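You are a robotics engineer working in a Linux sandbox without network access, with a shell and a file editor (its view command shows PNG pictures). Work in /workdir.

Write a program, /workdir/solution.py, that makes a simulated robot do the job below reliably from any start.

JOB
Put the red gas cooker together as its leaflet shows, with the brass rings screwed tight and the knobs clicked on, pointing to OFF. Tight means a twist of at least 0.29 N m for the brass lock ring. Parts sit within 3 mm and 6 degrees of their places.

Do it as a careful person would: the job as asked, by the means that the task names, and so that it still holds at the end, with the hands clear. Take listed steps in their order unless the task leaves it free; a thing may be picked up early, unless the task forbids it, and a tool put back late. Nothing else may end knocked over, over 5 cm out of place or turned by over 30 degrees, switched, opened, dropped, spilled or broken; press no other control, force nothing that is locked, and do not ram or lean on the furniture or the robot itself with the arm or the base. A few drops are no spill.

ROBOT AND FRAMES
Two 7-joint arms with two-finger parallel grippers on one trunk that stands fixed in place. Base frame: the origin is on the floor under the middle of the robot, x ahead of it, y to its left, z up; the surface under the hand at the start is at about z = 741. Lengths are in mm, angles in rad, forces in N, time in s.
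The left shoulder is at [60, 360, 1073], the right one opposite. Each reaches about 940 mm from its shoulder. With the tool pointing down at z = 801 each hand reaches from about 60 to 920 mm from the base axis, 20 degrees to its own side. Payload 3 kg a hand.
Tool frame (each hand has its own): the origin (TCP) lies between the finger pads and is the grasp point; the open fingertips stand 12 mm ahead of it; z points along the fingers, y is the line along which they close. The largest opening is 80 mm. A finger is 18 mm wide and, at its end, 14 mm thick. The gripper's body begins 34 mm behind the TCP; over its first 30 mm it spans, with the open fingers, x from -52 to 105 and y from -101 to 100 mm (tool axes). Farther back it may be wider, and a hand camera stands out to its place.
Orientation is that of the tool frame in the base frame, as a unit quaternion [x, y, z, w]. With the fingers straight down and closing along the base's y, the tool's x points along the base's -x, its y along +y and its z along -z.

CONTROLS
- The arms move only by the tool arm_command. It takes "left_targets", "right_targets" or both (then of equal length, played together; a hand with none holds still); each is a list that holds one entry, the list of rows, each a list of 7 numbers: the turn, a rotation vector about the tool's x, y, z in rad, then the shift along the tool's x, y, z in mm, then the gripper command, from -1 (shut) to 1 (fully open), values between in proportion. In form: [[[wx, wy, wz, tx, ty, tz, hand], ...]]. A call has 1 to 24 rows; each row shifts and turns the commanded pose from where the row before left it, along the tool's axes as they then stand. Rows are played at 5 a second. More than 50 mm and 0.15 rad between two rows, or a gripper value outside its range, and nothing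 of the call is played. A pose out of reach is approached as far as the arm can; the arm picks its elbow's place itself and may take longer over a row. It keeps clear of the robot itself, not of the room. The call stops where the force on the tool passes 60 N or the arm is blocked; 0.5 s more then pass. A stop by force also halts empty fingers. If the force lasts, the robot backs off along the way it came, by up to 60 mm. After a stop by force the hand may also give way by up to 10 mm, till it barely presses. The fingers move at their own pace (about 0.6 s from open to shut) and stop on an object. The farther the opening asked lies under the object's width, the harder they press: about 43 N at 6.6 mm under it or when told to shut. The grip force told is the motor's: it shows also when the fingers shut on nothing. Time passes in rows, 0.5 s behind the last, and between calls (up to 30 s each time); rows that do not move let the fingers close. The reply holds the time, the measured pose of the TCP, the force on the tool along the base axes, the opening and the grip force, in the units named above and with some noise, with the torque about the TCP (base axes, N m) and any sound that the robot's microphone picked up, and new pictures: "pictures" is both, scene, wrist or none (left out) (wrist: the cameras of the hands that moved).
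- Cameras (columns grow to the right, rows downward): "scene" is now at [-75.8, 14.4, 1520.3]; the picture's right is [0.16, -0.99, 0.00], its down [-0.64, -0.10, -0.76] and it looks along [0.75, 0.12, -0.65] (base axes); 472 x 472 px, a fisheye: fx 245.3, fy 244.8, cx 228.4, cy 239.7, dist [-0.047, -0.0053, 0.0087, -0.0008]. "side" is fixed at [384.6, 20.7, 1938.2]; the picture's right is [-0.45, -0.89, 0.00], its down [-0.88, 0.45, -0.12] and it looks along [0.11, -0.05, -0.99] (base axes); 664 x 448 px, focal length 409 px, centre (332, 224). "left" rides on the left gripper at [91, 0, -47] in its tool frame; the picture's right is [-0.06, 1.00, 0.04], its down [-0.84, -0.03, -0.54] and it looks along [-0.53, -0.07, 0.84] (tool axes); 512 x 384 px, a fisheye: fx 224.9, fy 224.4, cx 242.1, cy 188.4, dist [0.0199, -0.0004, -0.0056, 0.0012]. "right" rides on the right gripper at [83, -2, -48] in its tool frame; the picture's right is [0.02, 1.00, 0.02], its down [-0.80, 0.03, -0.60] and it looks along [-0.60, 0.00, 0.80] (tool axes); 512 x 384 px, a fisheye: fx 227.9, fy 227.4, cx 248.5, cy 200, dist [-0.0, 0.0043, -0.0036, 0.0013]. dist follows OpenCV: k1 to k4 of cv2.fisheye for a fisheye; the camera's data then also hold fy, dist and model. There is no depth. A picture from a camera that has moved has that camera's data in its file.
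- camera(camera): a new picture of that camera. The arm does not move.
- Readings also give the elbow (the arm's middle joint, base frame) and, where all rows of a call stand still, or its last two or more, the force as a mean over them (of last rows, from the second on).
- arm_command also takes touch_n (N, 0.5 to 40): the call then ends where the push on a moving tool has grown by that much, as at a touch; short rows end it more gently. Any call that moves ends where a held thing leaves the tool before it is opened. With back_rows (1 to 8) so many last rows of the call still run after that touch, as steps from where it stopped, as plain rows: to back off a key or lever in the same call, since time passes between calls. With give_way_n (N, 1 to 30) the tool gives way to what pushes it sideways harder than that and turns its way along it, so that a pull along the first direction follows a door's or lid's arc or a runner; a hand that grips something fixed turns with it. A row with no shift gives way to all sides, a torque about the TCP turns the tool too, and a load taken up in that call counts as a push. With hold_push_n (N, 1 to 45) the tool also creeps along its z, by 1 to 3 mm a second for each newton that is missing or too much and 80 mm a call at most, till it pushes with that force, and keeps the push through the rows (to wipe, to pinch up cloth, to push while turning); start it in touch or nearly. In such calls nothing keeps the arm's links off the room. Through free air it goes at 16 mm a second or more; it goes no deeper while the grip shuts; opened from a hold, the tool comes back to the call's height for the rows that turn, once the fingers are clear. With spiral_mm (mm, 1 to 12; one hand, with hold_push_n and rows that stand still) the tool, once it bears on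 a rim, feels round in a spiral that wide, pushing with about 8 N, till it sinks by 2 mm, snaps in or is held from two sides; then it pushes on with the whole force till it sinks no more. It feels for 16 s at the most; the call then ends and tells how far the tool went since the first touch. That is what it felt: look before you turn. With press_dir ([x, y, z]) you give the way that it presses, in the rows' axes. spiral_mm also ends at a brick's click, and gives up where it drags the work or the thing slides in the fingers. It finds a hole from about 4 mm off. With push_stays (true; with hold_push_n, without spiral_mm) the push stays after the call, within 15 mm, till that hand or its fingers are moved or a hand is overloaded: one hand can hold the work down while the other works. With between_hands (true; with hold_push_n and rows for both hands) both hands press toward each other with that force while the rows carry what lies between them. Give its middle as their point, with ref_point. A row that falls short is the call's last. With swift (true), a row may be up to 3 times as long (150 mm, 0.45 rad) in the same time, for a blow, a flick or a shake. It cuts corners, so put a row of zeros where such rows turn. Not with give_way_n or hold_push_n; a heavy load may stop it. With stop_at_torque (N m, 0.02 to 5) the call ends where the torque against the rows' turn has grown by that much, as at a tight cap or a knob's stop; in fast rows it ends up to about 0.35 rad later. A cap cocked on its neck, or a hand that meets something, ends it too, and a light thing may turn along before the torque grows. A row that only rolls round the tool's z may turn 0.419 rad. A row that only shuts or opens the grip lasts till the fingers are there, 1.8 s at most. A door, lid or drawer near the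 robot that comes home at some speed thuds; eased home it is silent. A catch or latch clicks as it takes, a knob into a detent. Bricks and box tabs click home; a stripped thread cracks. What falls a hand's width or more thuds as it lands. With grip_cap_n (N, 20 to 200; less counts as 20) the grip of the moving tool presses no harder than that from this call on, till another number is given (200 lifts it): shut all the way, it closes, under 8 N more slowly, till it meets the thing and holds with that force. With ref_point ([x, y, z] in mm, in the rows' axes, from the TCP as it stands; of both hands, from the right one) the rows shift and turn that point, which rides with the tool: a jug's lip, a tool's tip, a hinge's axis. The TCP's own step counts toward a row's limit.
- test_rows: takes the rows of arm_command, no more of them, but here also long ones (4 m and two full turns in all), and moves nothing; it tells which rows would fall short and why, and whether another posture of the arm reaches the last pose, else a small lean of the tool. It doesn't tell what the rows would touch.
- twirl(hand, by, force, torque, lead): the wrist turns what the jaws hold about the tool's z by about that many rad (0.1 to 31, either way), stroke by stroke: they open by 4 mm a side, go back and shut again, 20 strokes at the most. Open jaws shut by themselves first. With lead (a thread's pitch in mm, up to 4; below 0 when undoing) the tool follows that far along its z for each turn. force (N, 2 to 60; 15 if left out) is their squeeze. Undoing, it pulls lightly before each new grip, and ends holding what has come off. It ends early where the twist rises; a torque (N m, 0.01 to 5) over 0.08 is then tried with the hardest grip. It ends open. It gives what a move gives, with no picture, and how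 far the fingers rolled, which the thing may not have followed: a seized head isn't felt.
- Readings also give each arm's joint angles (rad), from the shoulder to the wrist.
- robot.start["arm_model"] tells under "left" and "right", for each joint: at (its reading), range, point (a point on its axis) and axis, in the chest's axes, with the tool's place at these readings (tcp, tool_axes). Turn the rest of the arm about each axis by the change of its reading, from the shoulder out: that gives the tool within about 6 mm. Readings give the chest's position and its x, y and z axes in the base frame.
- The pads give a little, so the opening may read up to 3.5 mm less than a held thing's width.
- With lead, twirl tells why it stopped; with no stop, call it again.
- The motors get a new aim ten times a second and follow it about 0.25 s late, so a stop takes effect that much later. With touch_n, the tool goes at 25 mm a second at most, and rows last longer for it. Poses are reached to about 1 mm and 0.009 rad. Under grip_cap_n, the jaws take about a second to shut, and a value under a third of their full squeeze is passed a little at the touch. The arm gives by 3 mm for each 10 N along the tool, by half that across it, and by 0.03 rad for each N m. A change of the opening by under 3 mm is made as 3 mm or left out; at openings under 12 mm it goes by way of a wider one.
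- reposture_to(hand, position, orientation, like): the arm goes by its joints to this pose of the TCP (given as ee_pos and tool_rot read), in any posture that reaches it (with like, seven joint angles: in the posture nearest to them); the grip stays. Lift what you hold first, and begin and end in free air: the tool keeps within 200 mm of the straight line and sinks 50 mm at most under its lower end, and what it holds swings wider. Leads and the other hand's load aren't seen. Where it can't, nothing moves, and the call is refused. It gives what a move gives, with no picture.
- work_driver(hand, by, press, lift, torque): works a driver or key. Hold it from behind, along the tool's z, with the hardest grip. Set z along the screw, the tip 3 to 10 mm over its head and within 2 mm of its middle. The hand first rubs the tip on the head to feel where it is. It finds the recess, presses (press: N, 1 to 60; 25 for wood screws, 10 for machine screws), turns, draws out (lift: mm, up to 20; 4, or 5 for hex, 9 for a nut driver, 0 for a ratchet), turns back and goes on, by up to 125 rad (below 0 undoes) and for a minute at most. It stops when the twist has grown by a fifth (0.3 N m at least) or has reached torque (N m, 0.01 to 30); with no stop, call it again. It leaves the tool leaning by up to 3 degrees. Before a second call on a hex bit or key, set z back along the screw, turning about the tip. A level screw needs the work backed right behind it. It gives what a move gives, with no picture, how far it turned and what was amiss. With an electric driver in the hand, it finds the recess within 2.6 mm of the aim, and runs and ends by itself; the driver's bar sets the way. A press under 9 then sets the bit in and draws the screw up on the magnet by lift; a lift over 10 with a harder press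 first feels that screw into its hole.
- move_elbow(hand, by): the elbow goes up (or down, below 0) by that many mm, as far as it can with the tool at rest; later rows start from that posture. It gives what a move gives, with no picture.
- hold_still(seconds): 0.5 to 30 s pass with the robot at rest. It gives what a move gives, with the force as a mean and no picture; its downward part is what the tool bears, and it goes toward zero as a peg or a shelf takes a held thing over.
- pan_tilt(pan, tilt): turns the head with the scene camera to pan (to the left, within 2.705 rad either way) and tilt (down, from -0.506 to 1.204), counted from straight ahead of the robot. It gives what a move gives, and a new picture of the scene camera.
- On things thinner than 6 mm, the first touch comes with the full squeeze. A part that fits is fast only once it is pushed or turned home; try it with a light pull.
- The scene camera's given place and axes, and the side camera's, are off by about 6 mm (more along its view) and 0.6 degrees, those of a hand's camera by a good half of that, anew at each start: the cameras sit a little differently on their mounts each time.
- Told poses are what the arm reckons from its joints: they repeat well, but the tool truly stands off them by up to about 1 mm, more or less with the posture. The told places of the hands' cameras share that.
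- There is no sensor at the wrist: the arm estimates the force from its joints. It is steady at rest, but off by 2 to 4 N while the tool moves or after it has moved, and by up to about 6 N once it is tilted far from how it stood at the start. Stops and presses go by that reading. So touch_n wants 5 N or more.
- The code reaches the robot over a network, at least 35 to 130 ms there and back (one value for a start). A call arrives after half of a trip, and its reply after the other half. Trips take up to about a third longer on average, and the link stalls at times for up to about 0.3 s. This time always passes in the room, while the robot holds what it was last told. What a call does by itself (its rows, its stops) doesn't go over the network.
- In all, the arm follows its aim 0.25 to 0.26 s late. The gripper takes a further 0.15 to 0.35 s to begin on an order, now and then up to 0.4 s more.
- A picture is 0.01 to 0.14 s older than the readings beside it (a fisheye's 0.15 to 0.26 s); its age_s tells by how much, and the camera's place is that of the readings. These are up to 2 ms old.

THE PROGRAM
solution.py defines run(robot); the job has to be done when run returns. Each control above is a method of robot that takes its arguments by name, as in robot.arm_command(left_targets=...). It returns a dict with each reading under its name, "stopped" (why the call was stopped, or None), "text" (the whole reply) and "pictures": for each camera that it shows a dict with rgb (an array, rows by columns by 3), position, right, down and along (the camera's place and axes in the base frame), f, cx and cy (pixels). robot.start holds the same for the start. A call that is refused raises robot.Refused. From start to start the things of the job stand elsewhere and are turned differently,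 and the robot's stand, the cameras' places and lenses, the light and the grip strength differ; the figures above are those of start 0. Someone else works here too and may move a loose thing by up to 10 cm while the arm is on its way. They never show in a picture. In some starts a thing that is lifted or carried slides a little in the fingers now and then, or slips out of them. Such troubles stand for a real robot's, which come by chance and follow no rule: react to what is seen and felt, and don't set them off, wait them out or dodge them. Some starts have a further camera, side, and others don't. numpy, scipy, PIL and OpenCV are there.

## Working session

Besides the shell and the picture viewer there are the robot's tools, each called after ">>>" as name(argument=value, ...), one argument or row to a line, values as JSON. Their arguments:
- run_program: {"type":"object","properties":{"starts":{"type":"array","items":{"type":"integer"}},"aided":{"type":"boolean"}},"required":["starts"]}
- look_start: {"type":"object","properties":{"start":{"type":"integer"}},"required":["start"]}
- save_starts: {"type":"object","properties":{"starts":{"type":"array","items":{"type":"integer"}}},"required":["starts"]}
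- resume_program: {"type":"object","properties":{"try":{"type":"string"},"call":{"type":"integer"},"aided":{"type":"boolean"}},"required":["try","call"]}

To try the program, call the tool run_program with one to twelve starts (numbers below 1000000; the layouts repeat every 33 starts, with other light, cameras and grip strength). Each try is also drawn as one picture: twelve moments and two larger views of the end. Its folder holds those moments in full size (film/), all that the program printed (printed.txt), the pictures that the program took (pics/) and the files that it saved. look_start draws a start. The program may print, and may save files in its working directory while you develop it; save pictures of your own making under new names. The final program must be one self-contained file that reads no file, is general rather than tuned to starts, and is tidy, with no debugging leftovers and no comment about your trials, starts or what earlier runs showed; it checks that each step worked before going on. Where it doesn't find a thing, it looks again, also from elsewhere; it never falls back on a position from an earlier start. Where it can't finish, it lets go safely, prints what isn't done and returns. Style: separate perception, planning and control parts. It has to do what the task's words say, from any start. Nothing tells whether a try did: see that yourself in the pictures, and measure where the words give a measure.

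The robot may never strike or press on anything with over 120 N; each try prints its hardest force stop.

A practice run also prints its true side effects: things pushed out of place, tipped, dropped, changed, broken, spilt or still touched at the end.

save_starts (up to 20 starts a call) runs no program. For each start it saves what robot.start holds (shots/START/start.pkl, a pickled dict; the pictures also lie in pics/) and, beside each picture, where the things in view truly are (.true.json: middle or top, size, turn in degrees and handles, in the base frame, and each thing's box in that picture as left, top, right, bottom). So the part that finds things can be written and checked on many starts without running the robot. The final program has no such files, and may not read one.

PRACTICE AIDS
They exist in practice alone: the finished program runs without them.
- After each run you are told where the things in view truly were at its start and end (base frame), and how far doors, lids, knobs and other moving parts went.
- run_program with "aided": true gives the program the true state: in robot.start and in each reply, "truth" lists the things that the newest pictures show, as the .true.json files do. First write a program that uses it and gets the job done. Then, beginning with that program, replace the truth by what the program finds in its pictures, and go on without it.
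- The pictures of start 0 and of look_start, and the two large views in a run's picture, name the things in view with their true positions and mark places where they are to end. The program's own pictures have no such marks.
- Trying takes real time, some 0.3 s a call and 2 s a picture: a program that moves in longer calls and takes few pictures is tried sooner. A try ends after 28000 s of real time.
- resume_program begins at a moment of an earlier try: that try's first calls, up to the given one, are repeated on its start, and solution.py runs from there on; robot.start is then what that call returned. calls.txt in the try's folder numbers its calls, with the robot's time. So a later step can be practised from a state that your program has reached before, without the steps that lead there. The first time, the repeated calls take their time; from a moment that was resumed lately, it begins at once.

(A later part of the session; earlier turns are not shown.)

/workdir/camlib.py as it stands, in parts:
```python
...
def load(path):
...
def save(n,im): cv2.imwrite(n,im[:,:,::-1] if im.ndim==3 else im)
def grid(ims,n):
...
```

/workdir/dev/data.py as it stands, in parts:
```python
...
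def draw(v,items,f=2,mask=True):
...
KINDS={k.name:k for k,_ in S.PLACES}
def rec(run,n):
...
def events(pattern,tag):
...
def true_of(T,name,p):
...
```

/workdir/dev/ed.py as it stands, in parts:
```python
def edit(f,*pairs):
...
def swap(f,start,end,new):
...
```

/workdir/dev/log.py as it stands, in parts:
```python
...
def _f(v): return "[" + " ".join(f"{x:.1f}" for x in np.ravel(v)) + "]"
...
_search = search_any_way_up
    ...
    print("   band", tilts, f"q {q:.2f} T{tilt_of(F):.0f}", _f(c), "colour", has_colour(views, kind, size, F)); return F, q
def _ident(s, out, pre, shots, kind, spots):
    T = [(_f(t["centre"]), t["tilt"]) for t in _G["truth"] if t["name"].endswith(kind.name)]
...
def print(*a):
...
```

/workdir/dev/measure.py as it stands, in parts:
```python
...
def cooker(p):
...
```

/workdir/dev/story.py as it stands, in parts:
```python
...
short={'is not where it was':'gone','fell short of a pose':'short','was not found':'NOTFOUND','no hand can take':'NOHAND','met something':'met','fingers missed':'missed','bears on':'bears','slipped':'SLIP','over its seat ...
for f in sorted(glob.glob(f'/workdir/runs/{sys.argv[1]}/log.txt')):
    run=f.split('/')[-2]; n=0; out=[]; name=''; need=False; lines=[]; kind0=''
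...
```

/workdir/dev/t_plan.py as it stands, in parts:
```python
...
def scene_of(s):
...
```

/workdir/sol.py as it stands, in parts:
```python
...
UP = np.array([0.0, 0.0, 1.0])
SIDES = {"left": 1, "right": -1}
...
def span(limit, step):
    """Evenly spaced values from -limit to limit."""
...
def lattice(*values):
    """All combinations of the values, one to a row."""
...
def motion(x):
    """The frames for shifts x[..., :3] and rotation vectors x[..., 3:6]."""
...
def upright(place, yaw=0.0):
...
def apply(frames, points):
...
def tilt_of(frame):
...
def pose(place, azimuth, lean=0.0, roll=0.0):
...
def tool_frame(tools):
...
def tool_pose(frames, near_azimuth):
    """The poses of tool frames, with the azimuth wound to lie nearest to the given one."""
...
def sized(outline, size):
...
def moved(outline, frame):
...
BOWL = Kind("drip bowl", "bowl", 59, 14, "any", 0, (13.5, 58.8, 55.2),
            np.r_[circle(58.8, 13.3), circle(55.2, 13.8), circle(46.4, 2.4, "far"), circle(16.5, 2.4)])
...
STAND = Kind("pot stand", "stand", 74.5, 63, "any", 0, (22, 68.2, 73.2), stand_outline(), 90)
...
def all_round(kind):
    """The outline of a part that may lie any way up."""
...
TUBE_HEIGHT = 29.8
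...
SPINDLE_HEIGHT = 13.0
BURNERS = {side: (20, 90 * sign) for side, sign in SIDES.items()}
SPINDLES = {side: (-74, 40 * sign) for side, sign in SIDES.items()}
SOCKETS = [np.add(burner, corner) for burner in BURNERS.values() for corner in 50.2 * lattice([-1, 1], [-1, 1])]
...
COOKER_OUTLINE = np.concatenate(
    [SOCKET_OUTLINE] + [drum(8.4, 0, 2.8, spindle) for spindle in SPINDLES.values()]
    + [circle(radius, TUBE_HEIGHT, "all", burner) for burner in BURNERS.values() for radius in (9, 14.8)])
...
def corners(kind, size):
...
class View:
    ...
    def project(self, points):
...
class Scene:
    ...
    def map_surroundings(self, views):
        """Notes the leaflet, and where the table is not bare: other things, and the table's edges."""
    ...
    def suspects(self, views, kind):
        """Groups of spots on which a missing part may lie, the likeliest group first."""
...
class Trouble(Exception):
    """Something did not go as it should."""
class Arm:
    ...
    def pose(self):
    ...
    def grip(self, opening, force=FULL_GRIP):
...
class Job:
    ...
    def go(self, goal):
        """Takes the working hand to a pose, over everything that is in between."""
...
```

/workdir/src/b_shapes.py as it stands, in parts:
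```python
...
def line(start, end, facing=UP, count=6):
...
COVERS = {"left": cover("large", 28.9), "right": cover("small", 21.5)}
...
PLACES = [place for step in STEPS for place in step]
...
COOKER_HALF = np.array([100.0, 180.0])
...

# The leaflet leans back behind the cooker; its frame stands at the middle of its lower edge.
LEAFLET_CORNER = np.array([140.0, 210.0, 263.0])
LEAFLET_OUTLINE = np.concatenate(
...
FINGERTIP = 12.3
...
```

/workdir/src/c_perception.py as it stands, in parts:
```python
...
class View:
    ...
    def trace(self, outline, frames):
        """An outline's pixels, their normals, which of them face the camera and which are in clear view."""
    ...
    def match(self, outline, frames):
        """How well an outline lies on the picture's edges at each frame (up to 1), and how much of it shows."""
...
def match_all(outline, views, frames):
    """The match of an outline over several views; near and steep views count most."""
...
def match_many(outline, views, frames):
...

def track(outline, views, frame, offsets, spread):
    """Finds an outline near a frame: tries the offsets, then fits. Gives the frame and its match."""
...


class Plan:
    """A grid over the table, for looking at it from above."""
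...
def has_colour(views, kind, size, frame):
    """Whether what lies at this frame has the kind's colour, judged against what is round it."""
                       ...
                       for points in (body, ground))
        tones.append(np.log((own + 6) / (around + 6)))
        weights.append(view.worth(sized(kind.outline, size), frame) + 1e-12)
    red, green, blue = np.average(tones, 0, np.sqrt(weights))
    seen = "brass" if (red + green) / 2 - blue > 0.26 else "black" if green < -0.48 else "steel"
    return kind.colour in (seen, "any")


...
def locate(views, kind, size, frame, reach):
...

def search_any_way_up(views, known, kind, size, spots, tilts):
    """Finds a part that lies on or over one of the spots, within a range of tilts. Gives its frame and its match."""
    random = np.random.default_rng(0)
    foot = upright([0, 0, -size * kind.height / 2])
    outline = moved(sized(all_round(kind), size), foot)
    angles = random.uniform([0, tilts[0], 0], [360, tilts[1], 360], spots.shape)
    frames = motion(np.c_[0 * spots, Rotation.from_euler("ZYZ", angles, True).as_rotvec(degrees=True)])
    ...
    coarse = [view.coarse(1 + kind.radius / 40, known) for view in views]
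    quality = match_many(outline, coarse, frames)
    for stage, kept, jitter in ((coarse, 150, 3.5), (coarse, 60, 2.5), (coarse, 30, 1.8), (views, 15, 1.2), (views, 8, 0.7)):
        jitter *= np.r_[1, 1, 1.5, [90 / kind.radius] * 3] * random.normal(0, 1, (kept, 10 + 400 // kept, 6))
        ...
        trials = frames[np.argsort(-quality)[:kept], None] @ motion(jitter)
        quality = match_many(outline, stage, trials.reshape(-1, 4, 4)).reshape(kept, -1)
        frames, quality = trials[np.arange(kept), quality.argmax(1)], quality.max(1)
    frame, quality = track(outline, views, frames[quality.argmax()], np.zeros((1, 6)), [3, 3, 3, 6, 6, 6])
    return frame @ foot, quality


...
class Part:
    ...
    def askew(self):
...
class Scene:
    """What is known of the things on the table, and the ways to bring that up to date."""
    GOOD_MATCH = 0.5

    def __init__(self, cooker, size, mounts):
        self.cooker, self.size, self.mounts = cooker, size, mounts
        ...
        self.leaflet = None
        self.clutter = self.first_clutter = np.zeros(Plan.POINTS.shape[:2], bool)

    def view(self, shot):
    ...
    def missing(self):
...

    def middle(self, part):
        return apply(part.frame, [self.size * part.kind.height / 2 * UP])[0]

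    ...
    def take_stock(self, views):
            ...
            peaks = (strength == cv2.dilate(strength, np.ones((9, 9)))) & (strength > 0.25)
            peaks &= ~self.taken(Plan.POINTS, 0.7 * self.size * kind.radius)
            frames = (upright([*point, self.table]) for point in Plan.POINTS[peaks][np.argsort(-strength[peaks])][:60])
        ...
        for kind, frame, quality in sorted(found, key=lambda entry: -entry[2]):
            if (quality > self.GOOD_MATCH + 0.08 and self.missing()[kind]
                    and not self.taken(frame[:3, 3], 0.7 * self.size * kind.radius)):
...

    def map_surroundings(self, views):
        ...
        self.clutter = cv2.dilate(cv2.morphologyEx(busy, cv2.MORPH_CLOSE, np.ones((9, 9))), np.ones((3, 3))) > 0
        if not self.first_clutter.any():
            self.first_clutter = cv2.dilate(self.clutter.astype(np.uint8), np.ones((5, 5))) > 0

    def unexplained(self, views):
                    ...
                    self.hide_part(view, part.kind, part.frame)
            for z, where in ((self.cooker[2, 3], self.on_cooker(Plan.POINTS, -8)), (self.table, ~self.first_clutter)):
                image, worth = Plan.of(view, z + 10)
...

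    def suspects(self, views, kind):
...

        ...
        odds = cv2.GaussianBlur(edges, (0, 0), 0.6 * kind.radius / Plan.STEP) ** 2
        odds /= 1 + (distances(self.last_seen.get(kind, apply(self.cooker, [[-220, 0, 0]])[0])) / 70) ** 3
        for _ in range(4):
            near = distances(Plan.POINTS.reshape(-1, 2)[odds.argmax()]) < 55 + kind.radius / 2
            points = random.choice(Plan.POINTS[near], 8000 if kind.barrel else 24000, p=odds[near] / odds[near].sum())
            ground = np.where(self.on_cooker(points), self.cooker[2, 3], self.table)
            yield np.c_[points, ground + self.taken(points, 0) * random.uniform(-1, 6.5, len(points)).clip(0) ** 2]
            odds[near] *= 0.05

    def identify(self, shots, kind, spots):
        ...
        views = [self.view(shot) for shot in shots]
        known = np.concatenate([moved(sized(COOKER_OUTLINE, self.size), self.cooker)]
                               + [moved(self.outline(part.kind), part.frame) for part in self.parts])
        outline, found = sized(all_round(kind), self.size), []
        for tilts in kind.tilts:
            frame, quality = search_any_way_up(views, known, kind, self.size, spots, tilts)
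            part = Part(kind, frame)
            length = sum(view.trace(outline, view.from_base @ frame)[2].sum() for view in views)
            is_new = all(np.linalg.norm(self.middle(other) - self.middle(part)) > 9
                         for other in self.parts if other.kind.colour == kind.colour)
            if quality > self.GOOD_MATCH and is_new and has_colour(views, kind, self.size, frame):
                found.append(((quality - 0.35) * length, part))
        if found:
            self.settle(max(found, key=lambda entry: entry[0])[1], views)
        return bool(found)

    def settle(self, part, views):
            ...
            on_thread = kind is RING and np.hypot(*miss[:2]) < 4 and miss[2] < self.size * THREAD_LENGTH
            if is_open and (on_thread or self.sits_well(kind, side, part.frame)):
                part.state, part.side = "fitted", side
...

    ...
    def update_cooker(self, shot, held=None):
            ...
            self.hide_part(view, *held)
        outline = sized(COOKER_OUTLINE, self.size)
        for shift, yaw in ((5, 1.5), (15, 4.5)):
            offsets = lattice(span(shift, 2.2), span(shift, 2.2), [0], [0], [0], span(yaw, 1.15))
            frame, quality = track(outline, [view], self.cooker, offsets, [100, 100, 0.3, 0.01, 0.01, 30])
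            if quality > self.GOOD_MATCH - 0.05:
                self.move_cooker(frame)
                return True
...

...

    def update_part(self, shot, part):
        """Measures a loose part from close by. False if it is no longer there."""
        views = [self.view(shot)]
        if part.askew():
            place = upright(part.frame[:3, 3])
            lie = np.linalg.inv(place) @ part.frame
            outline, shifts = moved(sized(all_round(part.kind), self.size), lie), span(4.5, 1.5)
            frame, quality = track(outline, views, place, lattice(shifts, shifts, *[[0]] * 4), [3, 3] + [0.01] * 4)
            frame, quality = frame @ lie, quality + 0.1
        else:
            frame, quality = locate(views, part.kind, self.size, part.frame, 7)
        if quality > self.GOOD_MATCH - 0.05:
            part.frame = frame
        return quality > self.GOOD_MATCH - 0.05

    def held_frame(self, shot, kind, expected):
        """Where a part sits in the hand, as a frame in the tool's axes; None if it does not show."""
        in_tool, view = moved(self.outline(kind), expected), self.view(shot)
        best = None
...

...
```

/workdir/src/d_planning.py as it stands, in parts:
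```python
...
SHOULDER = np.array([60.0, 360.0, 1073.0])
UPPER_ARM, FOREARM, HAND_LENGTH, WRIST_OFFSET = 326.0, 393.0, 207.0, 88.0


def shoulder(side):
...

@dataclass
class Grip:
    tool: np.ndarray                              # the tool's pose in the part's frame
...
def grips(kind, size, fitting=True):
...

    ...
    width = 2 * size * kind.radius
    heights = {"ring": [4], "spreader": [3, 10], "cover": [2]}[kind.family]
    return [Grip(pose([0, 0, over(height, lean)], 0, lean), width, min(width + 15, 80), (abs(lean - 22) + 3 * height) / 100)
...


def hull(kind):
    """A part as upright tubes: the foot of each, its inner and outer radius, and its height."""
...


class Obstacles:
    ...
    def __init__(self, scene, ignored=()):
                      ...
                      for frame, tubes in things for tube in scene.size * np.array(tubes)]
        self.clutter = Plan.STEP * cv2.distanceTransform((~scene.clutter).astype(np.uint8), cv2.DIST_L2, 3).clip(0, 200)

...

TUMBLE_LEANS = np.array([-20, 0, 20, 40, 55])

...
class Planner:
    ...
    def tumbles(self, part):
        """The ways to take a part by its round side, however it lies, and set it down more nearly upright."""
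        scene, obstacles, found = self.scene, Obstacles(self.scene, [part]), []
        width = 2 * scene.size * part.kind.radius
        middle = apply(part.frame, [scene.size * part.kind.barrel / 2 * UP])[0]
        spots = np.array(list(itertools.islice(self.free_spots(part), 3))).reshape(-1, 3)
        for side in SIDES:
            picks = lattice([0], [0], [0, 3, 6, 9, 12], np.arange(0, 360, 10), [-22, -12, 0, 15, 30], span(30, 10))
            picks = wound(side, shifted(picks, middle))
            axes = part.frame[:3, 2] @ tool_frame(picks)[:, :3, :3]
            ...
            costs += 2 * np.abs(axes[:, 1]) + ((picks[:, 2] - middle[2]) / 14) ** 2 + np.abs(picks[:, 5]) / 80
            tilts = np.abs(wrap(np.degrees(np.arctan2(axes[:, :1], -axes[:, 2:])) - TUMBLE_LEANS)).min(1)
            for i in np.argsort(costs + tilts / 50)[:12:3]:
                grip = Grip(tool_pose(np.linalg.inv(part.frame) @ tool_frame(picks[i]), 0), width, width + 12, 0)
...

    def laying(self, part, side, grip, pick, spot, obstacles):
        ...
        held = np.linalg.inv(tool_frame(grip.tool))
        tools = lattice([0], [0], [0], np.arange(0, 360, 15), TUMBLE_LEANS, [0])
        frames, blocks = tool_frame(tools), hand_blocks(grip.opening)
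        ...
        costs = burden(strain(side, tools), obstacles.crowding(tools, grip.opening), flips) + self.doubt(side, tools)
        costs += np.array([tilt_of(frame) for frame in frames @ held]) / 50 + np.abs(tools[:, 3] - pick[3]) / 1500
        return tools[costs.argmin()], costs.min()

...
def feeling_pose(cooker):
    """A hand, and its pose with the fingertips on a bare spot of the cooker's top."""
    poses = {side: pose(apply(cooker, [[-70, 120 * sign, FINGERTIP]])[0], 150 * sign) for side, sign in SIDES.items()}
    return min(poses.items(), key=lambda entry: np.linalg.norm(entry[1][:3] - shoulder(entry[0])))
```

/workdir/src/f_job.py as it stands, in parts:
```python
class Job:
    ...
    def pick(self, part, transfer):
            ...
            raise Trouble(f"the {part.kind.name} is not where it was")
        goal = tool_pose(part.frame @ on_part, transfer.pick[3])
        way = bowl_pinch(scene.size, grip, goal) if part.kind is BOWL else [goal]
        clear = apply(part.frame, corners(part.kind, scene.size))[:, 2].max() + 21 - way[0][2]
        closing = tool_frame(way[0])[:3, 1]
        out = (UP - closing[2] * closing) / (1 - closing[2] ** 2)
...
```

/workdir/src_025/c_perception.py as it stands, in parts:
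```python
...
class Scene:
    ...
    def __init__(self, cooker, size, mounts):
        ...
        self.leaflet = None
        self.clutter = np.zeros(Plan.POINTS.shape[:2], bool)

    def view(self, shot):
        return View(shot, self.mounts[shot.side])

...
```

View /tmp/f.png

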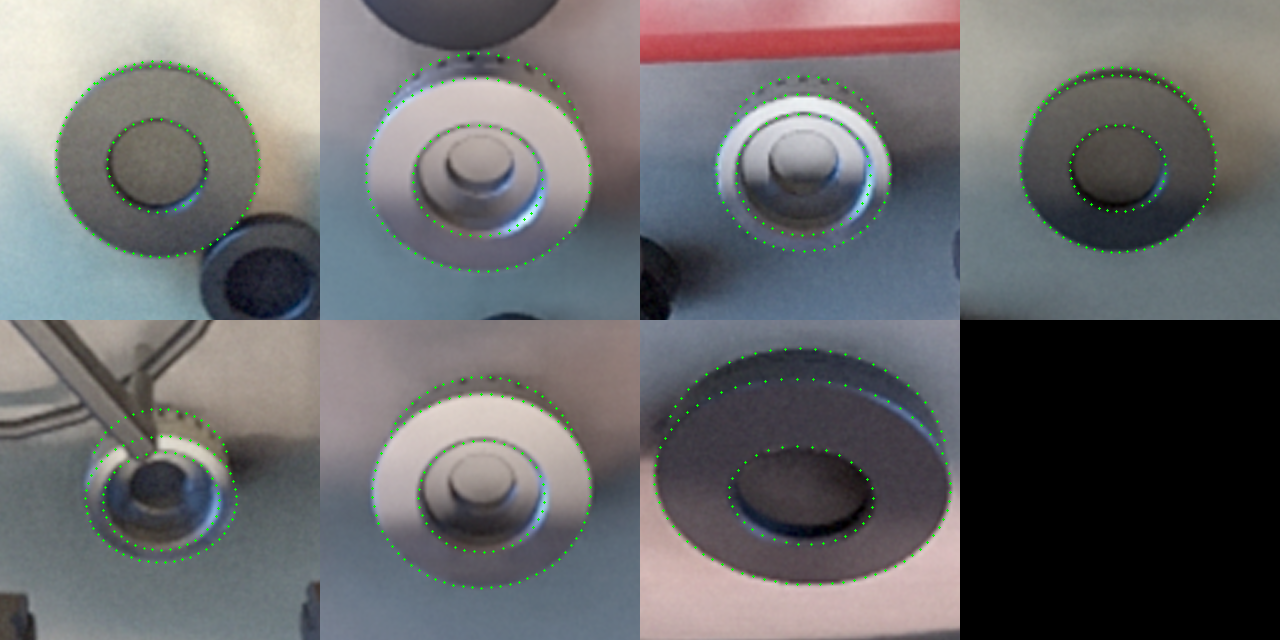

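```bash
cd /workdir && python - <<'EOF'
import sys; sys.path.insert(0,'dev')
from ed import *
edit('c_perception.py',
('''@dataclass
class Shot:''','''GOOD_MATCH, FAIR_MATCH = 0.5, 0.45


@dataclass
class Shot:'''),
('''    GOOD_MATCH = 0.5

''','''
'''),
('''def track(outline, views, frame, offsets, spread):''','''def evidence(outline, views, frame):
    """By how many points an outline lies better on the edges than a chance fit would."""
    return sum((view.match(outline, frame)[0] - GOOD_MATCH) * view.trace(outline, view.from_base @ frame)[2].sum()
               for view in views)


def track(outline, views, frame, offsets, spread):'''),
('''        tones.append(np.log((own + 6) / (around + 6)))''','''        tones.append(np.log((np.r_[own, own.max()] + 6) / (np.r_[around, around.max()] + 6)))'''),
('''    red, green, blue = np.average(tones, 0, np.sqrt(weights))''','''    red, green, blue, light = np.average(tones, 0, np.sqrt(weights))'''),
('''"black" if green < -0.48''','''"black" if light < -0.48'''),
('''def search_any_way_up(views, known, kind, size, spots, tilts):
    """Finds a part that lies on or over one of the spots, within a range of tilts. Gives its frame and its match."""
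    random = np.random.default_rng(0)
''','''def follow(outline, views, frame, reach):
    """Finds an outline that has only shifted sideways from a frame. Gives its frame and its match."""
    place, shifts = upright(frame[:3, 3]), span(reach, 1.5)
    lie = np.linalg.inv(place) @ frame
    place, quality = track(moved(outline, lie), views, place, lattice(shifts, shifts, *[[0]] * 4), [3, 3] + [0.01] * 4)
    return place @ lie, quality


def search_any_way_up(views, known, kind, size, spots, tilts, random):
    """The frame that best fits a part that lies on one of the spots, sought from within a range of tilts."""
    def judge(stage, frames):
        return sum(match_many(outline, [view], frames) for view in stage)

'''),
("    quality = match_many(outline, coarse, frames)\n","    quality = judge(coarse, frames)\n"),
("match_many(outline, stage, trials.reshape(-1, 4, 4))","judge(stage, trials.reshape(-1, 4, 4))"),
('''    frame, quality = track(outline, views, frames[quality.argmax()], np.zeros((1, 6)), [3, 3, 3, 6, 6, 6])
    return frame @ foot, quality
''','''    return track(outline, views, frames[quality.argmax()], np.zeros((1, 6)), [3, 3, 3, 6, 6, 6])[0] @ foot
'''),
('''        self.clutter = self.first_clutter = np.zeros(Plan.POINTS.shape[:2], bool)
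''','''        self.clutter = np.zeros(Plan.POINTS.shape[:2], bool)
        self.off_limits = ~self.on_cooker(Plan.POINTS, 400)
        self.random = np.random.default_rng(0)
'''),
("peaks &= ~self.taken(Plan.POINTS, 0.7 * self.size * kind.radius)","peaks &= ~self.taken(Plan.POINTS, 0.7 * self.size * kind.radius) & ~self.off_limits"),
("quality > self.GOOD_MATCH + 0.08","quality > GOOD_MATCH + 0.08"),
('''        if not self.first_clutter.any():
            self.first_clutter = cv2.dilate(self.clutter.astype(np.uint8), np.ones((5, 5))) > 0
''','''        if not self.missing() and not self.last_seen:
            self.off_limits |= cv2.dilate(self.clutter.astype(np.uint8), np.ones((5, 5))) > 0
'''),
("(self.table, ~self.first_clutter)","(self.table, ~self.off_limits)"),
('''        random = np.random.default_rng(0)
        edges = np.maximum(self.unexplained(views), 0.25 * self.on_cooker(Plan.POINTS))
        odds = cv2.GaussianBlur(edges, (0, 0), 0.6 * kind.radius / Plan.STEP) ** 2
''','''        edges = cv2.GaussianBlur(self.unexplained(views), (0, 0), 2)
        edges = np.where(self.on_cooker(Plan.POINTS, 12), edges, 5 * (edges - 0.25))
        edges = np.maximum(edges, 0.3 * self.on_cooker(Plan.POINTS, 1.3 * kind.radius))
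        odds = cv2.GaussianBlur(edges, (0, 0), min(0.6 * kind.radius, 20) / Plan.STEP) ** 2
'''),
('''            points = random.choice(Plan.POINTS[near], 8000 if kind.barrel else 24000, p=odds[near] / odds[near].sum())
''','''            count = 8000 if kind.barrel else 30000
            points = self.random.choice(Plan.POINTS[near], count, p=odds[near] / odds[near].sum())
'''),
("random.uniform(-1, 6.5, len(points)).clip(0) ** 2]","self.random.uniform(-1, 6.5, count).clip(0) ** 2]"),
('''            frame, quality = search_any_way_up(views, known, kind, self.size, spots, tilts)
            part = Part(kind, frame)
            length = sum(view.trace(outline, view.from_base @ frame)[2].sum() for view in views)
''','''            part = Part(kind, search_any_way_up(views, known, kind, self.size, spots, tilts, self.random))
            support = evidence(outline, views, part.frame)
'''),
('''            if quality > self.GOOD_MATCH and is_new and has_colour(views, kind, self.size, frame):
                found.append(((quality - 0.35) * length, part))''','''            if support > 0 and is_new and has_colour(views, kind, self.size, part.frame):
                found.append((support, part))'''),
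('''        outline = sized(COOKER_OUTLINE, self.size)
        for shift, yaw in''','''        outline = sized(COOKER_OUTLINE, self.size)
        with_bowls = np.concatenate([outline] + [moved(self.outline(BOWL), np.linalg.inv(self.cooker) @ part.frame)
                                                 for part in self.parts if part.kind is BOWL and part.state == "fitted"])
        for shift, yaw in'''),
('''            if quality > self.GOOD_MATCH - 0.05:
                self.move_cooker''','''            if max(quality, match_all(with_bowls, [view], frame) - 0.1) > FAIR_MATCH:
                self.move_cooker'''))
swap('c_perception.py','    def update_part(self, shot, part):','    def held_frame(','''    def update_part(self, shot, part):
        """Measures a loose part from close by, and which way up it is. False if it is no longer there."""
        views, kind = [self.view(shot)], part.kind
        outline = sized(all_round(kind), self.size)
        if part.askew():
            frame, quality = follow(outline, views, part.frame, 4.5)
        else:
            frame, quality = locate(views, kind, self.size, part.frame, 7)
            if kind.family in ("spreader", "cover"):
                over = follow(outline, views, frame @ motion([0, 0, self.size * kind.height, 180, 0, 0]), 7.5)
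                if evidence(outline, views, over[0]) > max(evidence(outline, views, frame), 0):
                    frame, quality = over
        is_there = quality > FAIR_MATCH - 0.1 * part.askew()
        if is_there:
            part.frame = frame
        return is_there

''')
edit('f_job.py',('''        goal = tool_pose(part.frame @ on_part, transfer.pick[3])
''','''        goal = tool_pose(part.frame @ on_part, transfer.pick[3])
        if tilt_of(tool_frame(goal)) < 90:
            raise Trouble(f"the {part.kind.name} lies upside down")
'''))
swap('d_planning.py','def hull(kind):','        self.clutter = Plan.STEP','''def tubes_at(frame, size, tubes):
    """Upright tubes in the room. Each is given by its foot, its inner and outer radius, and its height."""
    return [(apply(frame, [tube[:3]])[0], *tube[3:]) for tube in size * np.array(tubes)]


def hull(part, size):
    """A part as upright tubes."""
    kind = part.kind
    if part.askew():
        points = apply(part.frame, corners(kind, size))
        foot = np.r_[(points.min(0) + points.max(0))[:2] / 2, points[:, 2].min()]
        return [(foot, SOLID, np.linalg.norm((points - foot)[:, :2], axis=1).max(), np.ptp(points[:, 2]))]
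    if kind is STAND:
        legs = [(*foot, 0, SOLID, 9, kind.height) for foot in 67 * np.r_[np.eye(2), -np.eye(2)]]
        return tubes_at(part.frame, size, legs + [(0, 0, 0, SOLID, kind.radius, 24), (0, 0, 0, SOLID, 58, kind.height)])
    return tubes_at(part.frame, size, [(0, 0, 0, 53 if kind is BOWL else SOLID, kind.radius, kind.height)])


class Obstacles:
    """The things that the hand has to keep clear of, as simple shapes."""

    def __init__(self, scene, ignored=()):
        self.scene = scene
        posts = [(*socket, 0, SOLID, 8, 6) for socket in SOCKETS]
        posts += [(*spindle, 0, SOLID, 6, SPINDLE_HEIGHT) for spindle in SPINDLES.values()]
        posts += [(*burner, 0, SOLID, 15, TUBE_HEIGHT) for burner in BURNERS.values()]
        self.tubes = tubes_at(scene.cooker, scene.size, posts)
        self.tubes += [tube for part in scene.parts if part not in ignored for tube in hull(part, scene.size)]
''')
edit('d_planning.py',("UPPER_ARM, FOREARM, HAND_LENGTH, WRIST_OFFSET = 326.0, 393.0, 207.0, 88.0\n","UPPER_ARM, FOREARM, HAND_LENGTH, WRIST_OFFSET = 326.0, 393.0, 207.0, 88.0\nSOLID = -50.0                                     # the inner radius of a tube that has no bore\n"))
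swap('/workdir/dev/log.py','def search_any_way_up(','def _ident','''def search_any_way_up(views, known, kind, size, spots, tilts, r):
    F = _search(views, known, kind, size, spots, tilts, r); c = apply(F, [size * kind.height / 2 * UP])[0]; o = sized(all_round(kind), size)
    print("   band", tilts, f"q {match_all(o, views, F):.2f} ev {evidence(o, views, F):.0f} T{tilt_of(F):.0f}", _f(c), "colour", has_colour(views, kind, size, F)); return F
''')
EOF
python dev/build.py log drops; cd dev
cat > t_flip.py <<'EOF'
from data import *
R={}; E=S.evidence; ev=[]
S.evidence=lambda *a: ev.append(E(*a)) or ev[-1]
for run,n,pick,l in events('02[3-9]_*','PART'):
    name=' '.join(pick[5:pick.index('[')].split()[:-1]); k=KINDS[name]
    if k.family not in ('cover','spreader'): continue
    sh,sc,T=rec(run,n); t=true_of(T,name,sh.tool[:3,3])
    if t is None or np.linalg.norm(np.array(t['centre'][:2])-sh.tool[:2,3])>12 or 10<t['tilt']<165: continue
    p=min(sc.loose(k),key=lambda p:np.linalg.norm(p.frame[:2,3]-sh.tool[:2,3]))
    if p.askew(): continue
    ok=sc.update_part(sh,p); R.setdefault((k.name,t['tilt']>90),[]).append((ev[-2],ev[-1],ev[-2]-ev[-1],ok,p.askew()))
for key,a in R.items(): print(key,len(a),'min',np.min(a,0).round(),'mean',np.mean(a,0).round(2),'max',np.max(a,0).round())
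EOF
cat > t_id.py <<'EOF'
from data import *
E=list(events(sys.argv[1],'IDENT')); seen={}
for run,n,pick,l in E[int(sys.argv[2])::2]:
    name=l[6:l.index('[')].strip(); k=KINDS[name]; sh,sc,T=rec(run,n); spots=pickle.load(open(f'/workdir/runs/{run}/spots{n:03d}.pkl','rb')).astype(float)
    if sys.argv[3:] and k.family not in sys.argv[3]: continue
    others=[sc.middle(p) for p in sc.parts if p.kind is k]; T=sum((rec(run,n-i)[2] for i in range(3)),[])
    T=[t for t in T if t['name'].endswith(name) and all(np.linalg.norm(t['centre']-o)>9 for o in others) and np.linalg.norm(spots[:,:2]-t['centre'][:2],axis=1).min()<4]
    t=T[0] if T else None; key=(run,name,t and tuple(t['centre'])); seen[key]=seen.get(key,0)+1
    if seen[key]>2: continue
    ok=sc.identify([rec(run,n-i)[0] for i in range(3)],k,spots); p=sc.parts[-1]
    e=np.linalg.norm(sc.middle(p)-t['centre']) if ok and t else 99; dt=abs(S.tilt_of(p.frame)-(min(t['tilt'],180-t['tilt']) if k is S.RING else t['tilt'])) if t else 0
    print('.' if ok and e<4 and dt<7 else '-' if not ok and not t else f"\n{run[-2:]} {n} {name} true {t and t['tilt']} got {ok and round(S.tilt_of(p.frame))} e{e:.0f} ",end='',flush=True)
EOF
python t_flip.py; (timeout 520 python t_id.py '026_*' 0 > /tmp/a.txt & timeout 520 python t_id.py '026_*' 1 > /tmp/b.txt; wait); cat /tmp/a.txt /tmp/b.txt
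```

```text
('large flame spreader', False) 60 min [-23.   2. -58.   1.   0.] mean [ -3.63  36.53 -40.16   1.     0.  ] max [13. 49. -4.  1.  0.]
('small flame spreader', False) 41 min [-31. -10. -47.   1.   0.] mean [-10.19  21.05 -31.24   1.     0.  ] max [-1. 38. -2.  1.  0.]
('small burner cover', False) 36 min [ -3.  11. -23.   1.   0.] mean [ 11.91  27.89 -15.98   1.     0.  ] max [26. 35. -7.  1.  0.]
('large burner cover', False) 44 min [  3.  25. -31.   1.   0.] mean [ 18.94  39.45 -20.51   1.     0.  ] max [ 29.  45. -14.   1.   0.]
('large burner cover', True) 9 min [49. 38.  7.  1.  1.] mean [49.86 41.16  8.7   1.    1.  ] max [52. 43. 11.  1.  1.]
('small burner cover', True) 11 min [41. 34.  5.  1.  1.] mean [41.77 35.28  6.49  1.    1.  ] max [42. 36.  8.  1.  1.]
('large flame spreader', True) 6 min [27.  8.  2.  1.  1.] mean [34.27 15.69 18.57  1.    1.  ] max [42. 33. 27.  1.  1.]
('small flame spreader', True) 12 min [ -3. -20.   5.   0.   0.] mean [ 4.19 -8.22 12.41  0.83  0.75] max [22.  1. 21.  1.  1.]
..--.....-.-...-.---..-.--...-...--.-.-----....----.
66 43 drip bowl true None got 60 e99 ......-.-.......--
71 205 large burner cover true None got 179 e99 ..-.--...
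72 206 pot stand true None got 31 e99 -..
73 58 lock ring true 0 got False e99 -...---.-....
74 174 knob true None got 27 e99 ---
```

```bash
cd /workdir/dev && cat > t_one.py <<'EOF'
from data import *
ims=[]
for a in sys.argv[1:]:
    run,n=a.split(':'); n=int(n); l=[l for r,m,_,l in events(run,'IDENT') if m==n][0]; k=KINDS[l[6:l.index('[')].strip()]
    sh,sc,T=rec(run,n); spots=pickle.load(open(f'/workdir/runs/{run}/spots{n:03d}.pkl','rb')).astype(float); shots=[rec(run,n-i)[0] for i in range(3)]
    ok=sc.identify(shots,k,spots); p=sc.parts[-1]; o=S.sized(S.all_round(k),sc.size); print(l.strip()[:200]); print(ok,sc.middle(p).round(),round(S.tilt_of(p.frame)),p.state,[np.round(sc.view(s).match(o,p.frame),2) for s in shots])
    for s in shots:
        v=sc.view(s); f=2.5 if k.barrel else 1.2; u=(f*v.project([sc.middle(p) if ok else spots.mean(0)])[0]).astype(int).clip(0,[int(512*f),int(384*f)])
        ims.append(cv2.copyMakeBorder(draw(v,[(o,p.frame)] if ok else [],f,False),170,170,190,190,0)[u[1]:u[1]+340,u[0]:u[0]+380])
save('/tmp/f.png',grid(ims,3))
EOF
python t_one.py 026_start66:43 026_start74:174
cat > t_sus.py <<'EOF'
from data import *
for f in sorted(glob.glob(f'/workdir/runs/{sys.argv[1]}/log.txt'))[int(sys.argv[2])::2]:
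    run=f.split('/')[-2]; s0=rec(run,15)[1]; s0.map_surroundings([s0.view(rec(run,n)[0]) for n in range(1,9)]); need=False; print(run[-2:],end=': ')
    for l in open(f):
        if l.startswith('   shot'): n=int(l.split()[1])
        if l.startswith('  FORGET'): need=True; name=l[9:l.index('[')].strip(); at=np.array(l[l.index('[')+1:-2].split(),float)
        if need and 'STOCK' in l and rec(run,n)[0].tool[2,3]>980:
            need=False
            if name not in l: continue
            R=[rec(run,i) for i in range(n-7,n+1)]; sc=rec(run,n+1)[1]; sc.off_limits=s0.off_limits; k=KINDS[name]; sc.last_seen[k]=at
            others=[sc.middle(p) for p in sc.parts if p.kind is k]
            T=sorted([t for r in R for t in r[2] if t['name'].endswith(name)],key=lambda t:-min([np.linalg.norm(t['centre']-o) for o in others]+[1e3]))
            if not T: continue
            c=np.array(T[0]['centre']); G=list(sc.suspects([sc.view(r[0]) for r in R],k)); m=[int((np.linalg.norm(g[:,:2]-c[:2],axis=1)<6).sum()) for g in G]
            print(k.family[:2]+('' if m[0]>25 else str(m).replace(' ','')+'d%.0f'%np.linalg.norm(at[:2]-c[:2])),end=' ',flush=True)
    print()
EOF
(python t_sus.py '026_*' 0 > /tmp/a.txt & python t_sus.py '026_*' 1 > /tmp/b.txt; wait); cat /tmp/a.txt /tmp/b.txt
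```

```text
IDENT drip bowl [761.6 57.0 804.2] [816.8 -11.5 862.5] T60 loose TRUE [('[727.0 165.0 775.0]', 41), ('[747.0 -126.0 800.0]', 0)]
True [840.  44. 818.] 60 loose [array([0.91, 1.  ]), array([0.41, 1.  ]), array([0.56, 1.  ])]
IDENT knob [731.0 95.1 818.6] [693.7 27.3 812.2] T171 loose TRUE [('[695.0 26.0 825.0]', 0), ('[490.0 -81.0 763.0]', 0)]
True [695.  28. 821.] 27 loose [array([0.59, 1.  ]), array([0.69, 1.  ]), array([0.57, 1.  ])]
54: bo bo 
67: 
69: 
71: bo bo ri[0,157,0,35]d77 ri sp sp[0,0,0,0]d223 co co[0,0,0,0]d1 sp co kn st st[6,0,0,84]d136 st[19,0,6,0]d115 st[0,73,0,0]d118 st[0,0,0,0]d248 
73: ri ri sp sp co[17,0,0,0]d94 co kn[0,590,0,0]d159 kn st[0,94,0,11]d110 st[0,0,15,0]d264 st[0,0,0,0]d342 
66: bo bo bo[0,0,0,0]d198 ri ri[0,170,0,0]d81 
68: bo bo ri ri sp sp co kn st st 
70: bo bo ri 
72: bo bo ri sp sp kn st st st st 
74: bo ri[0,136,0,0]d86 sp sp sp sp kn kn kn[0,0,0,0]d208 st[0,0,0,35]d253 
```

View /tmp/f.png

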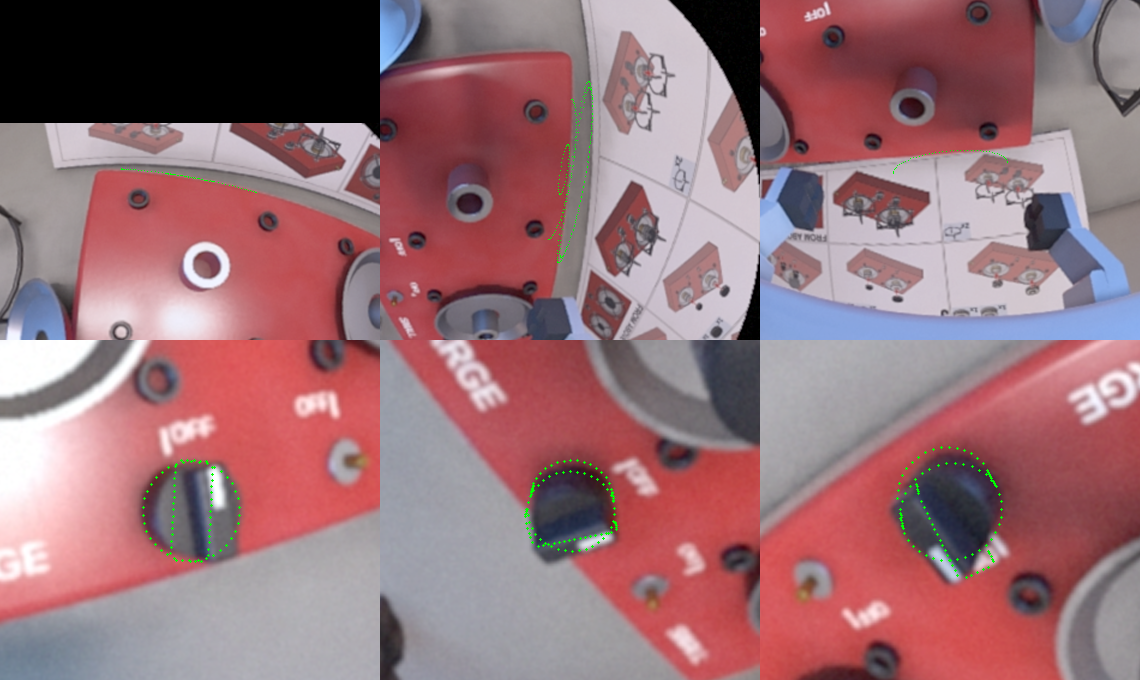

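```bash
cd /workdir && grep -c LEDGES src/*.py; python - <<'EOF'
import sys; sys.path.insert(0,'dev')
from ed import *
edit('b_shapes.py',('''
# The leaflet leans back''','''COOKER_RIM = np.concatenate([line([*COOKER_HALF * [x, y], 0], [*COOKER_HALF * [-y, x], 0], count=90)
                             for x, y in lattice([-1, 1], [-1, 1])])
LEDGES = {side: (-71, 117 * sign, 0) for side, sign in SIDES.items()}     # bare spots at the front of its top

# The leaflet leans back'''))
edit('c_perception.py',
("edges, 5 * (edges - 0.25))","edges, 8 * (edges - 0.28))"),
("/ 70) ** 3\n        for _ in range(4):","/ 60) ** 2\n        for _ in range(5):"),
("< 55 + kind.radius / 2","< 50 + kind.radius"),
("moved(sized(COOKER_OUTLINE, self.size), self.cooker)]\n","moved(sized(np.r_[COOKER_OUTLINE, COOKER_RIM], self.size), self.cooker)]\n"),
('''        for tilts in kind.tilts:
            part = Part(kind, search_any_way_up(views, known, kind, self.size, spots, tilts, self.random))
            support = evidence(outline, views, part.frame)
''','''        frames = [search_any_way_up(views, known, kind, self.size, spots, tilts, self.random) for tilts in kind.tilts]
        frames += [self.frame_at_seat(shots, kind, side) for side in self.open_sides(kind)]
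        for part in [Part(kind, frame) for frame in frames if frame is not None]:
            quality = np.median([view.match(outline, part.frame)[0] for view in views]) - 0.1 * (kind is BOWL)
'''),
('''            if support > 0 and is_new and has_colour(views, kind, self.size, part.frame):
                found.append((support, part))''','''            if quality > GOOD_MATCH and is_new and has_colour(views, kind, self.size, part.frame):
                found.append(part)'''),
("max(found, key=lambda entry: entry[0])[1], views)","max(found, key=lambda part: evidence(outline, views, part.frame)), views)"),
('''        for side in SIDES:
            is_open = (kind, side) in PLACES and all((other.kind, other.side) != (kind, side) for other in self.parts)
''','''        for side in self.open_sides(kind):
'''),
("if is_open and (on_thread or self.sits_well(kind, side, part.frame)):","if on_thread or self.sits_well(kind, side, part.frame):"),
('''    def middle(self, part):''','''    def open_sides(self, kind):
        filled = [(part.kind, part.side) for part in self.parts]
        return [side for side in SIDES if (kind, side) in PLACES and (kind, side) not in filled]

    def middle(self, part):'''))
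edit('d_planning.py',
("TUMBLE_LEANS = np.array([-20, 0, 20, 40, 55])","TAKING_LEANS, LAYING_LEANS = np.array([-50, -42, -22, -12, 0, 20, 32]), np.array([-20, 0, 20, 40, 52, 62])"),
("[-22, -12, 0, 15, 30], span(30, 10))","TAKING_LEANS, span(30, 10))"),
("- TUMBLE_LEANS)).min(1)","- LAYING_LEANS)).min(1)"),
("np.arange(0, 360, 15), TUMBLE_LEANS, [0])","np.arange(0, 360, 15), LAYING_LEANS, [0])"),
('''        """The ways to take a part by its round side, however it lies, and set it down more nearly upright."""''','''        """The ways to take a part by its round side, however it lies, and set it down more nearly upright.

        A cover does not stay on its side, so it has to be turned over in one go. The hand can lean far enough
        for that only at the cooker's edge; a cover that lies upside down is laid there first.
        """'''),
('''        spots = np.array(list(itertools.islice(self.free_spots(part), 3))).reshape(-1, 3)
''','''        spots = list(itertools.islice(self.free_spots(part), 3))
        if part.kind.family == "cover" and tilt_of(part.frame) > 140:
            spots += list(apply(scene.cooker, scene.size * np.array(list(LEDGES.values()))))
'''),
("[:12:3]:","[:20:4]:"),
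('''        costs += np.array([tilt_of(frame) for frame in frames @ held]) / 50 + np.abs(tools[:, 3] - pick[3]) / 1500
''','''        tilts = np.array([tilt_of(frame) for frame in frames @ held])
        costs += tilts / 50 + (tools[:, 4] / 75) ** 4 + np.abs(tools[:, 3] - pick[3]) / 1500
        if part.kind.family == "cover":
            costs += 4 * (tilts < 170 if self.scene.on_cooker(spot) else tilts > 78)
'''),
('''    poses = {side: pose(apply(cooker, [[-70, 120 * sign, FINGERTIP]])[0], 150 * sign) for side, sign in SIDES.items()}''','''    poses = {side: pose(apply(cooker, [LEDGES[side]])[0] + FINGERTIP * UP, 150 * sign) for side, sign in SIDES.items()}'''))
EOF
python dev/build.py log drops; cd dev; (python t_sus.py '026_*' 0 > /tmp/a.txt & python t_sus.py '026_*' 1 > /tmp/b.txt; wait); cat /tmp/a.txt /tmp/b.txt
cat > t_tumble.py <<'EOF'
from t_plan import *
for s in range(int(sys.argv[1]),33,6):
    sc=scene_of(s); P=S.Planner(sc)
    for p in sc.parts:
        if p.kind.family in ('bowl','ring','spreader'): p.side=sc.open_sides(p.kind)[0]; p.state='fitted'; p.frame=sc.seat(p.kind,p.side)
    p=sc.loose(S.COVERS[['left','right'][s%2]])[0]; over=S.motion([0,0,12*sc.size,180,0,0]); p.frame=p.frame@over; print(s,sc.cooker[:2,3].round(),end=' ')
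    for i in range(2):
        t0=time.time(); t=P.tumbles(p)[0]; F=S.tool_frame(t.place)@np.linalg.inv(S.tool_frame(t.grip.tool))
        print('|',t.side[0],t.pick[2:].round(),t.place.round(),round(t.cost,1),'T%.0f'%S.tilt_of(F),round(time.time()-t0),end=' ')
        p.frame=S.upright([*F[:2,3],sc.cooker[2,3]])@over
    print()
EOF
(python t_tumble.py 0 > /tmp/a.txt & python t_tumble.py 3 > /tmp/b.txt; wait); cat /tmp/a.txt /tmp/b.txt | tr -s ' '
```

```text
src/a_geometry.py:0
src/b_shapes.py:0
src/c_perception.py:0
src/d_planning.py:0
src/e_control.py:0
src/f_job.py:0
54: bo bo 
67: 
69: 
71: bo bo ri[0,185,0,0,0]d77 ri sp sp[0,196,0,0,0]d223 co co[0,0,0,0,0]d1 sp co[24,3,2,0,0]d1 kn st st st st st[0,0,61,4,0]d248 
73: ri ri sp sp co[23,0,0,0,0]d94 co kn kn st st st[0,22,8,0,2]d342 
66: bo bo bo[0,510,0,0,0]d198 ri ri[0,0,166,0,21]d81 
68: bo bo ri ri sp sp co kn st st 
70: bo bo ri 
72: bo bo ri sp sp kn st st st st 
74: bo ri[0,145,0,0,0]d86 sp sp sp sp kn kn kn st 
0 [743. -40.] | l [754. 80. -12. 0.] [696. 79. 810. 165. -20. 0.] 3.7 T172 10 | r [ 806. -190. -50. 0.] [ 460. -40. 774. -150. 62. 0.] 3.2 T68 9 
6 [742. 38.] | l [745. 180. -12. 0.] [649. 151. 808. 180. -20. 0.] 3.6 T172 10 | r [ 805. -170. -50. 0.] [ 400. 0. 765. -120. 62. 0.] 2.8 T68 9 
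12 [783. -43.] | r [763. -10. -12. 0.] [ 701. -151. 822. -180. -20. 0.] 3.7 T172 10 | l [819. 170. -50. 0.] [560. 40. 777. 180. 52. 0.] 2.7 T78 8 
18 [833. -69.] | l [761. 140. -12. 0.] [771. 62. 823. 165. -20. 0.] 3.6 T172 11 | l [820. 180. -42. 0.] [460. 40. 780. 150. 62. 0.] 2.5 T76 8 
24 [ 822. -117.] | r [ 760. -120. -12. 0.] [ 763. -237. 817. -165. -20. 0.] 3.7 T172 9 | r [ 814. -160. -42. 0.] [ 560. 20. 780. -195. 62. 0.] 3.7 T76 5 
30 [762. 14.] | l [746. 190. -12. 0.] [685. 136. 808. 180. -20. 0.] 3.8 T172 10 | r [ 805. -170. -50. 0.] [ 460. -40. 765. -150. 62. 0.] 2.5 T68 8 
3 [764. 111.] | l [748. 220. -12. 0.] [681. 213. 805. 195. -20. 0.] 3.7 T172 12 | l [802. 180. -12. 0.] [712. -9. 805. 180. -20. 0.] 3.6 T172 9 
9 [770. 163.] | l [755. 50. -12. 0.] [716. 43. 812. 180. -20. 0.] 3.7 T172 9 | l [809. 180. -42. 0.] [460. 40. 775. 165. 62. 0.] 2.6 T76 9 
15 [764. 78.] | r [ 759. -190. -12. 0.] [ 697. -53. 822. -180. -20. 0.] 3.6 T172 10 | l [819. 180. -42. 0.] [440. -20. 778. 165. 62. 0.] 2.6 T76 11 
21 [792. -22.] | r [ 757. -120. -12. 0.] [ 714. -146. 820. -165. -20. 0.] 3.7 T172 10 | l [817. 180. -42. 0.] [460. 40. 777. 150. 62. 0.] 2.6 T76 8 
27 [ 725. -170.] | r [ 744. -140. -12. 0.] [ 666. -44. 804. -180. -20. 0.] 3.7 T172 10 | l [801. 170. -42. 0.] [460. 40. 764. 150. 62. 0.] 2.6 T76 11 
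```

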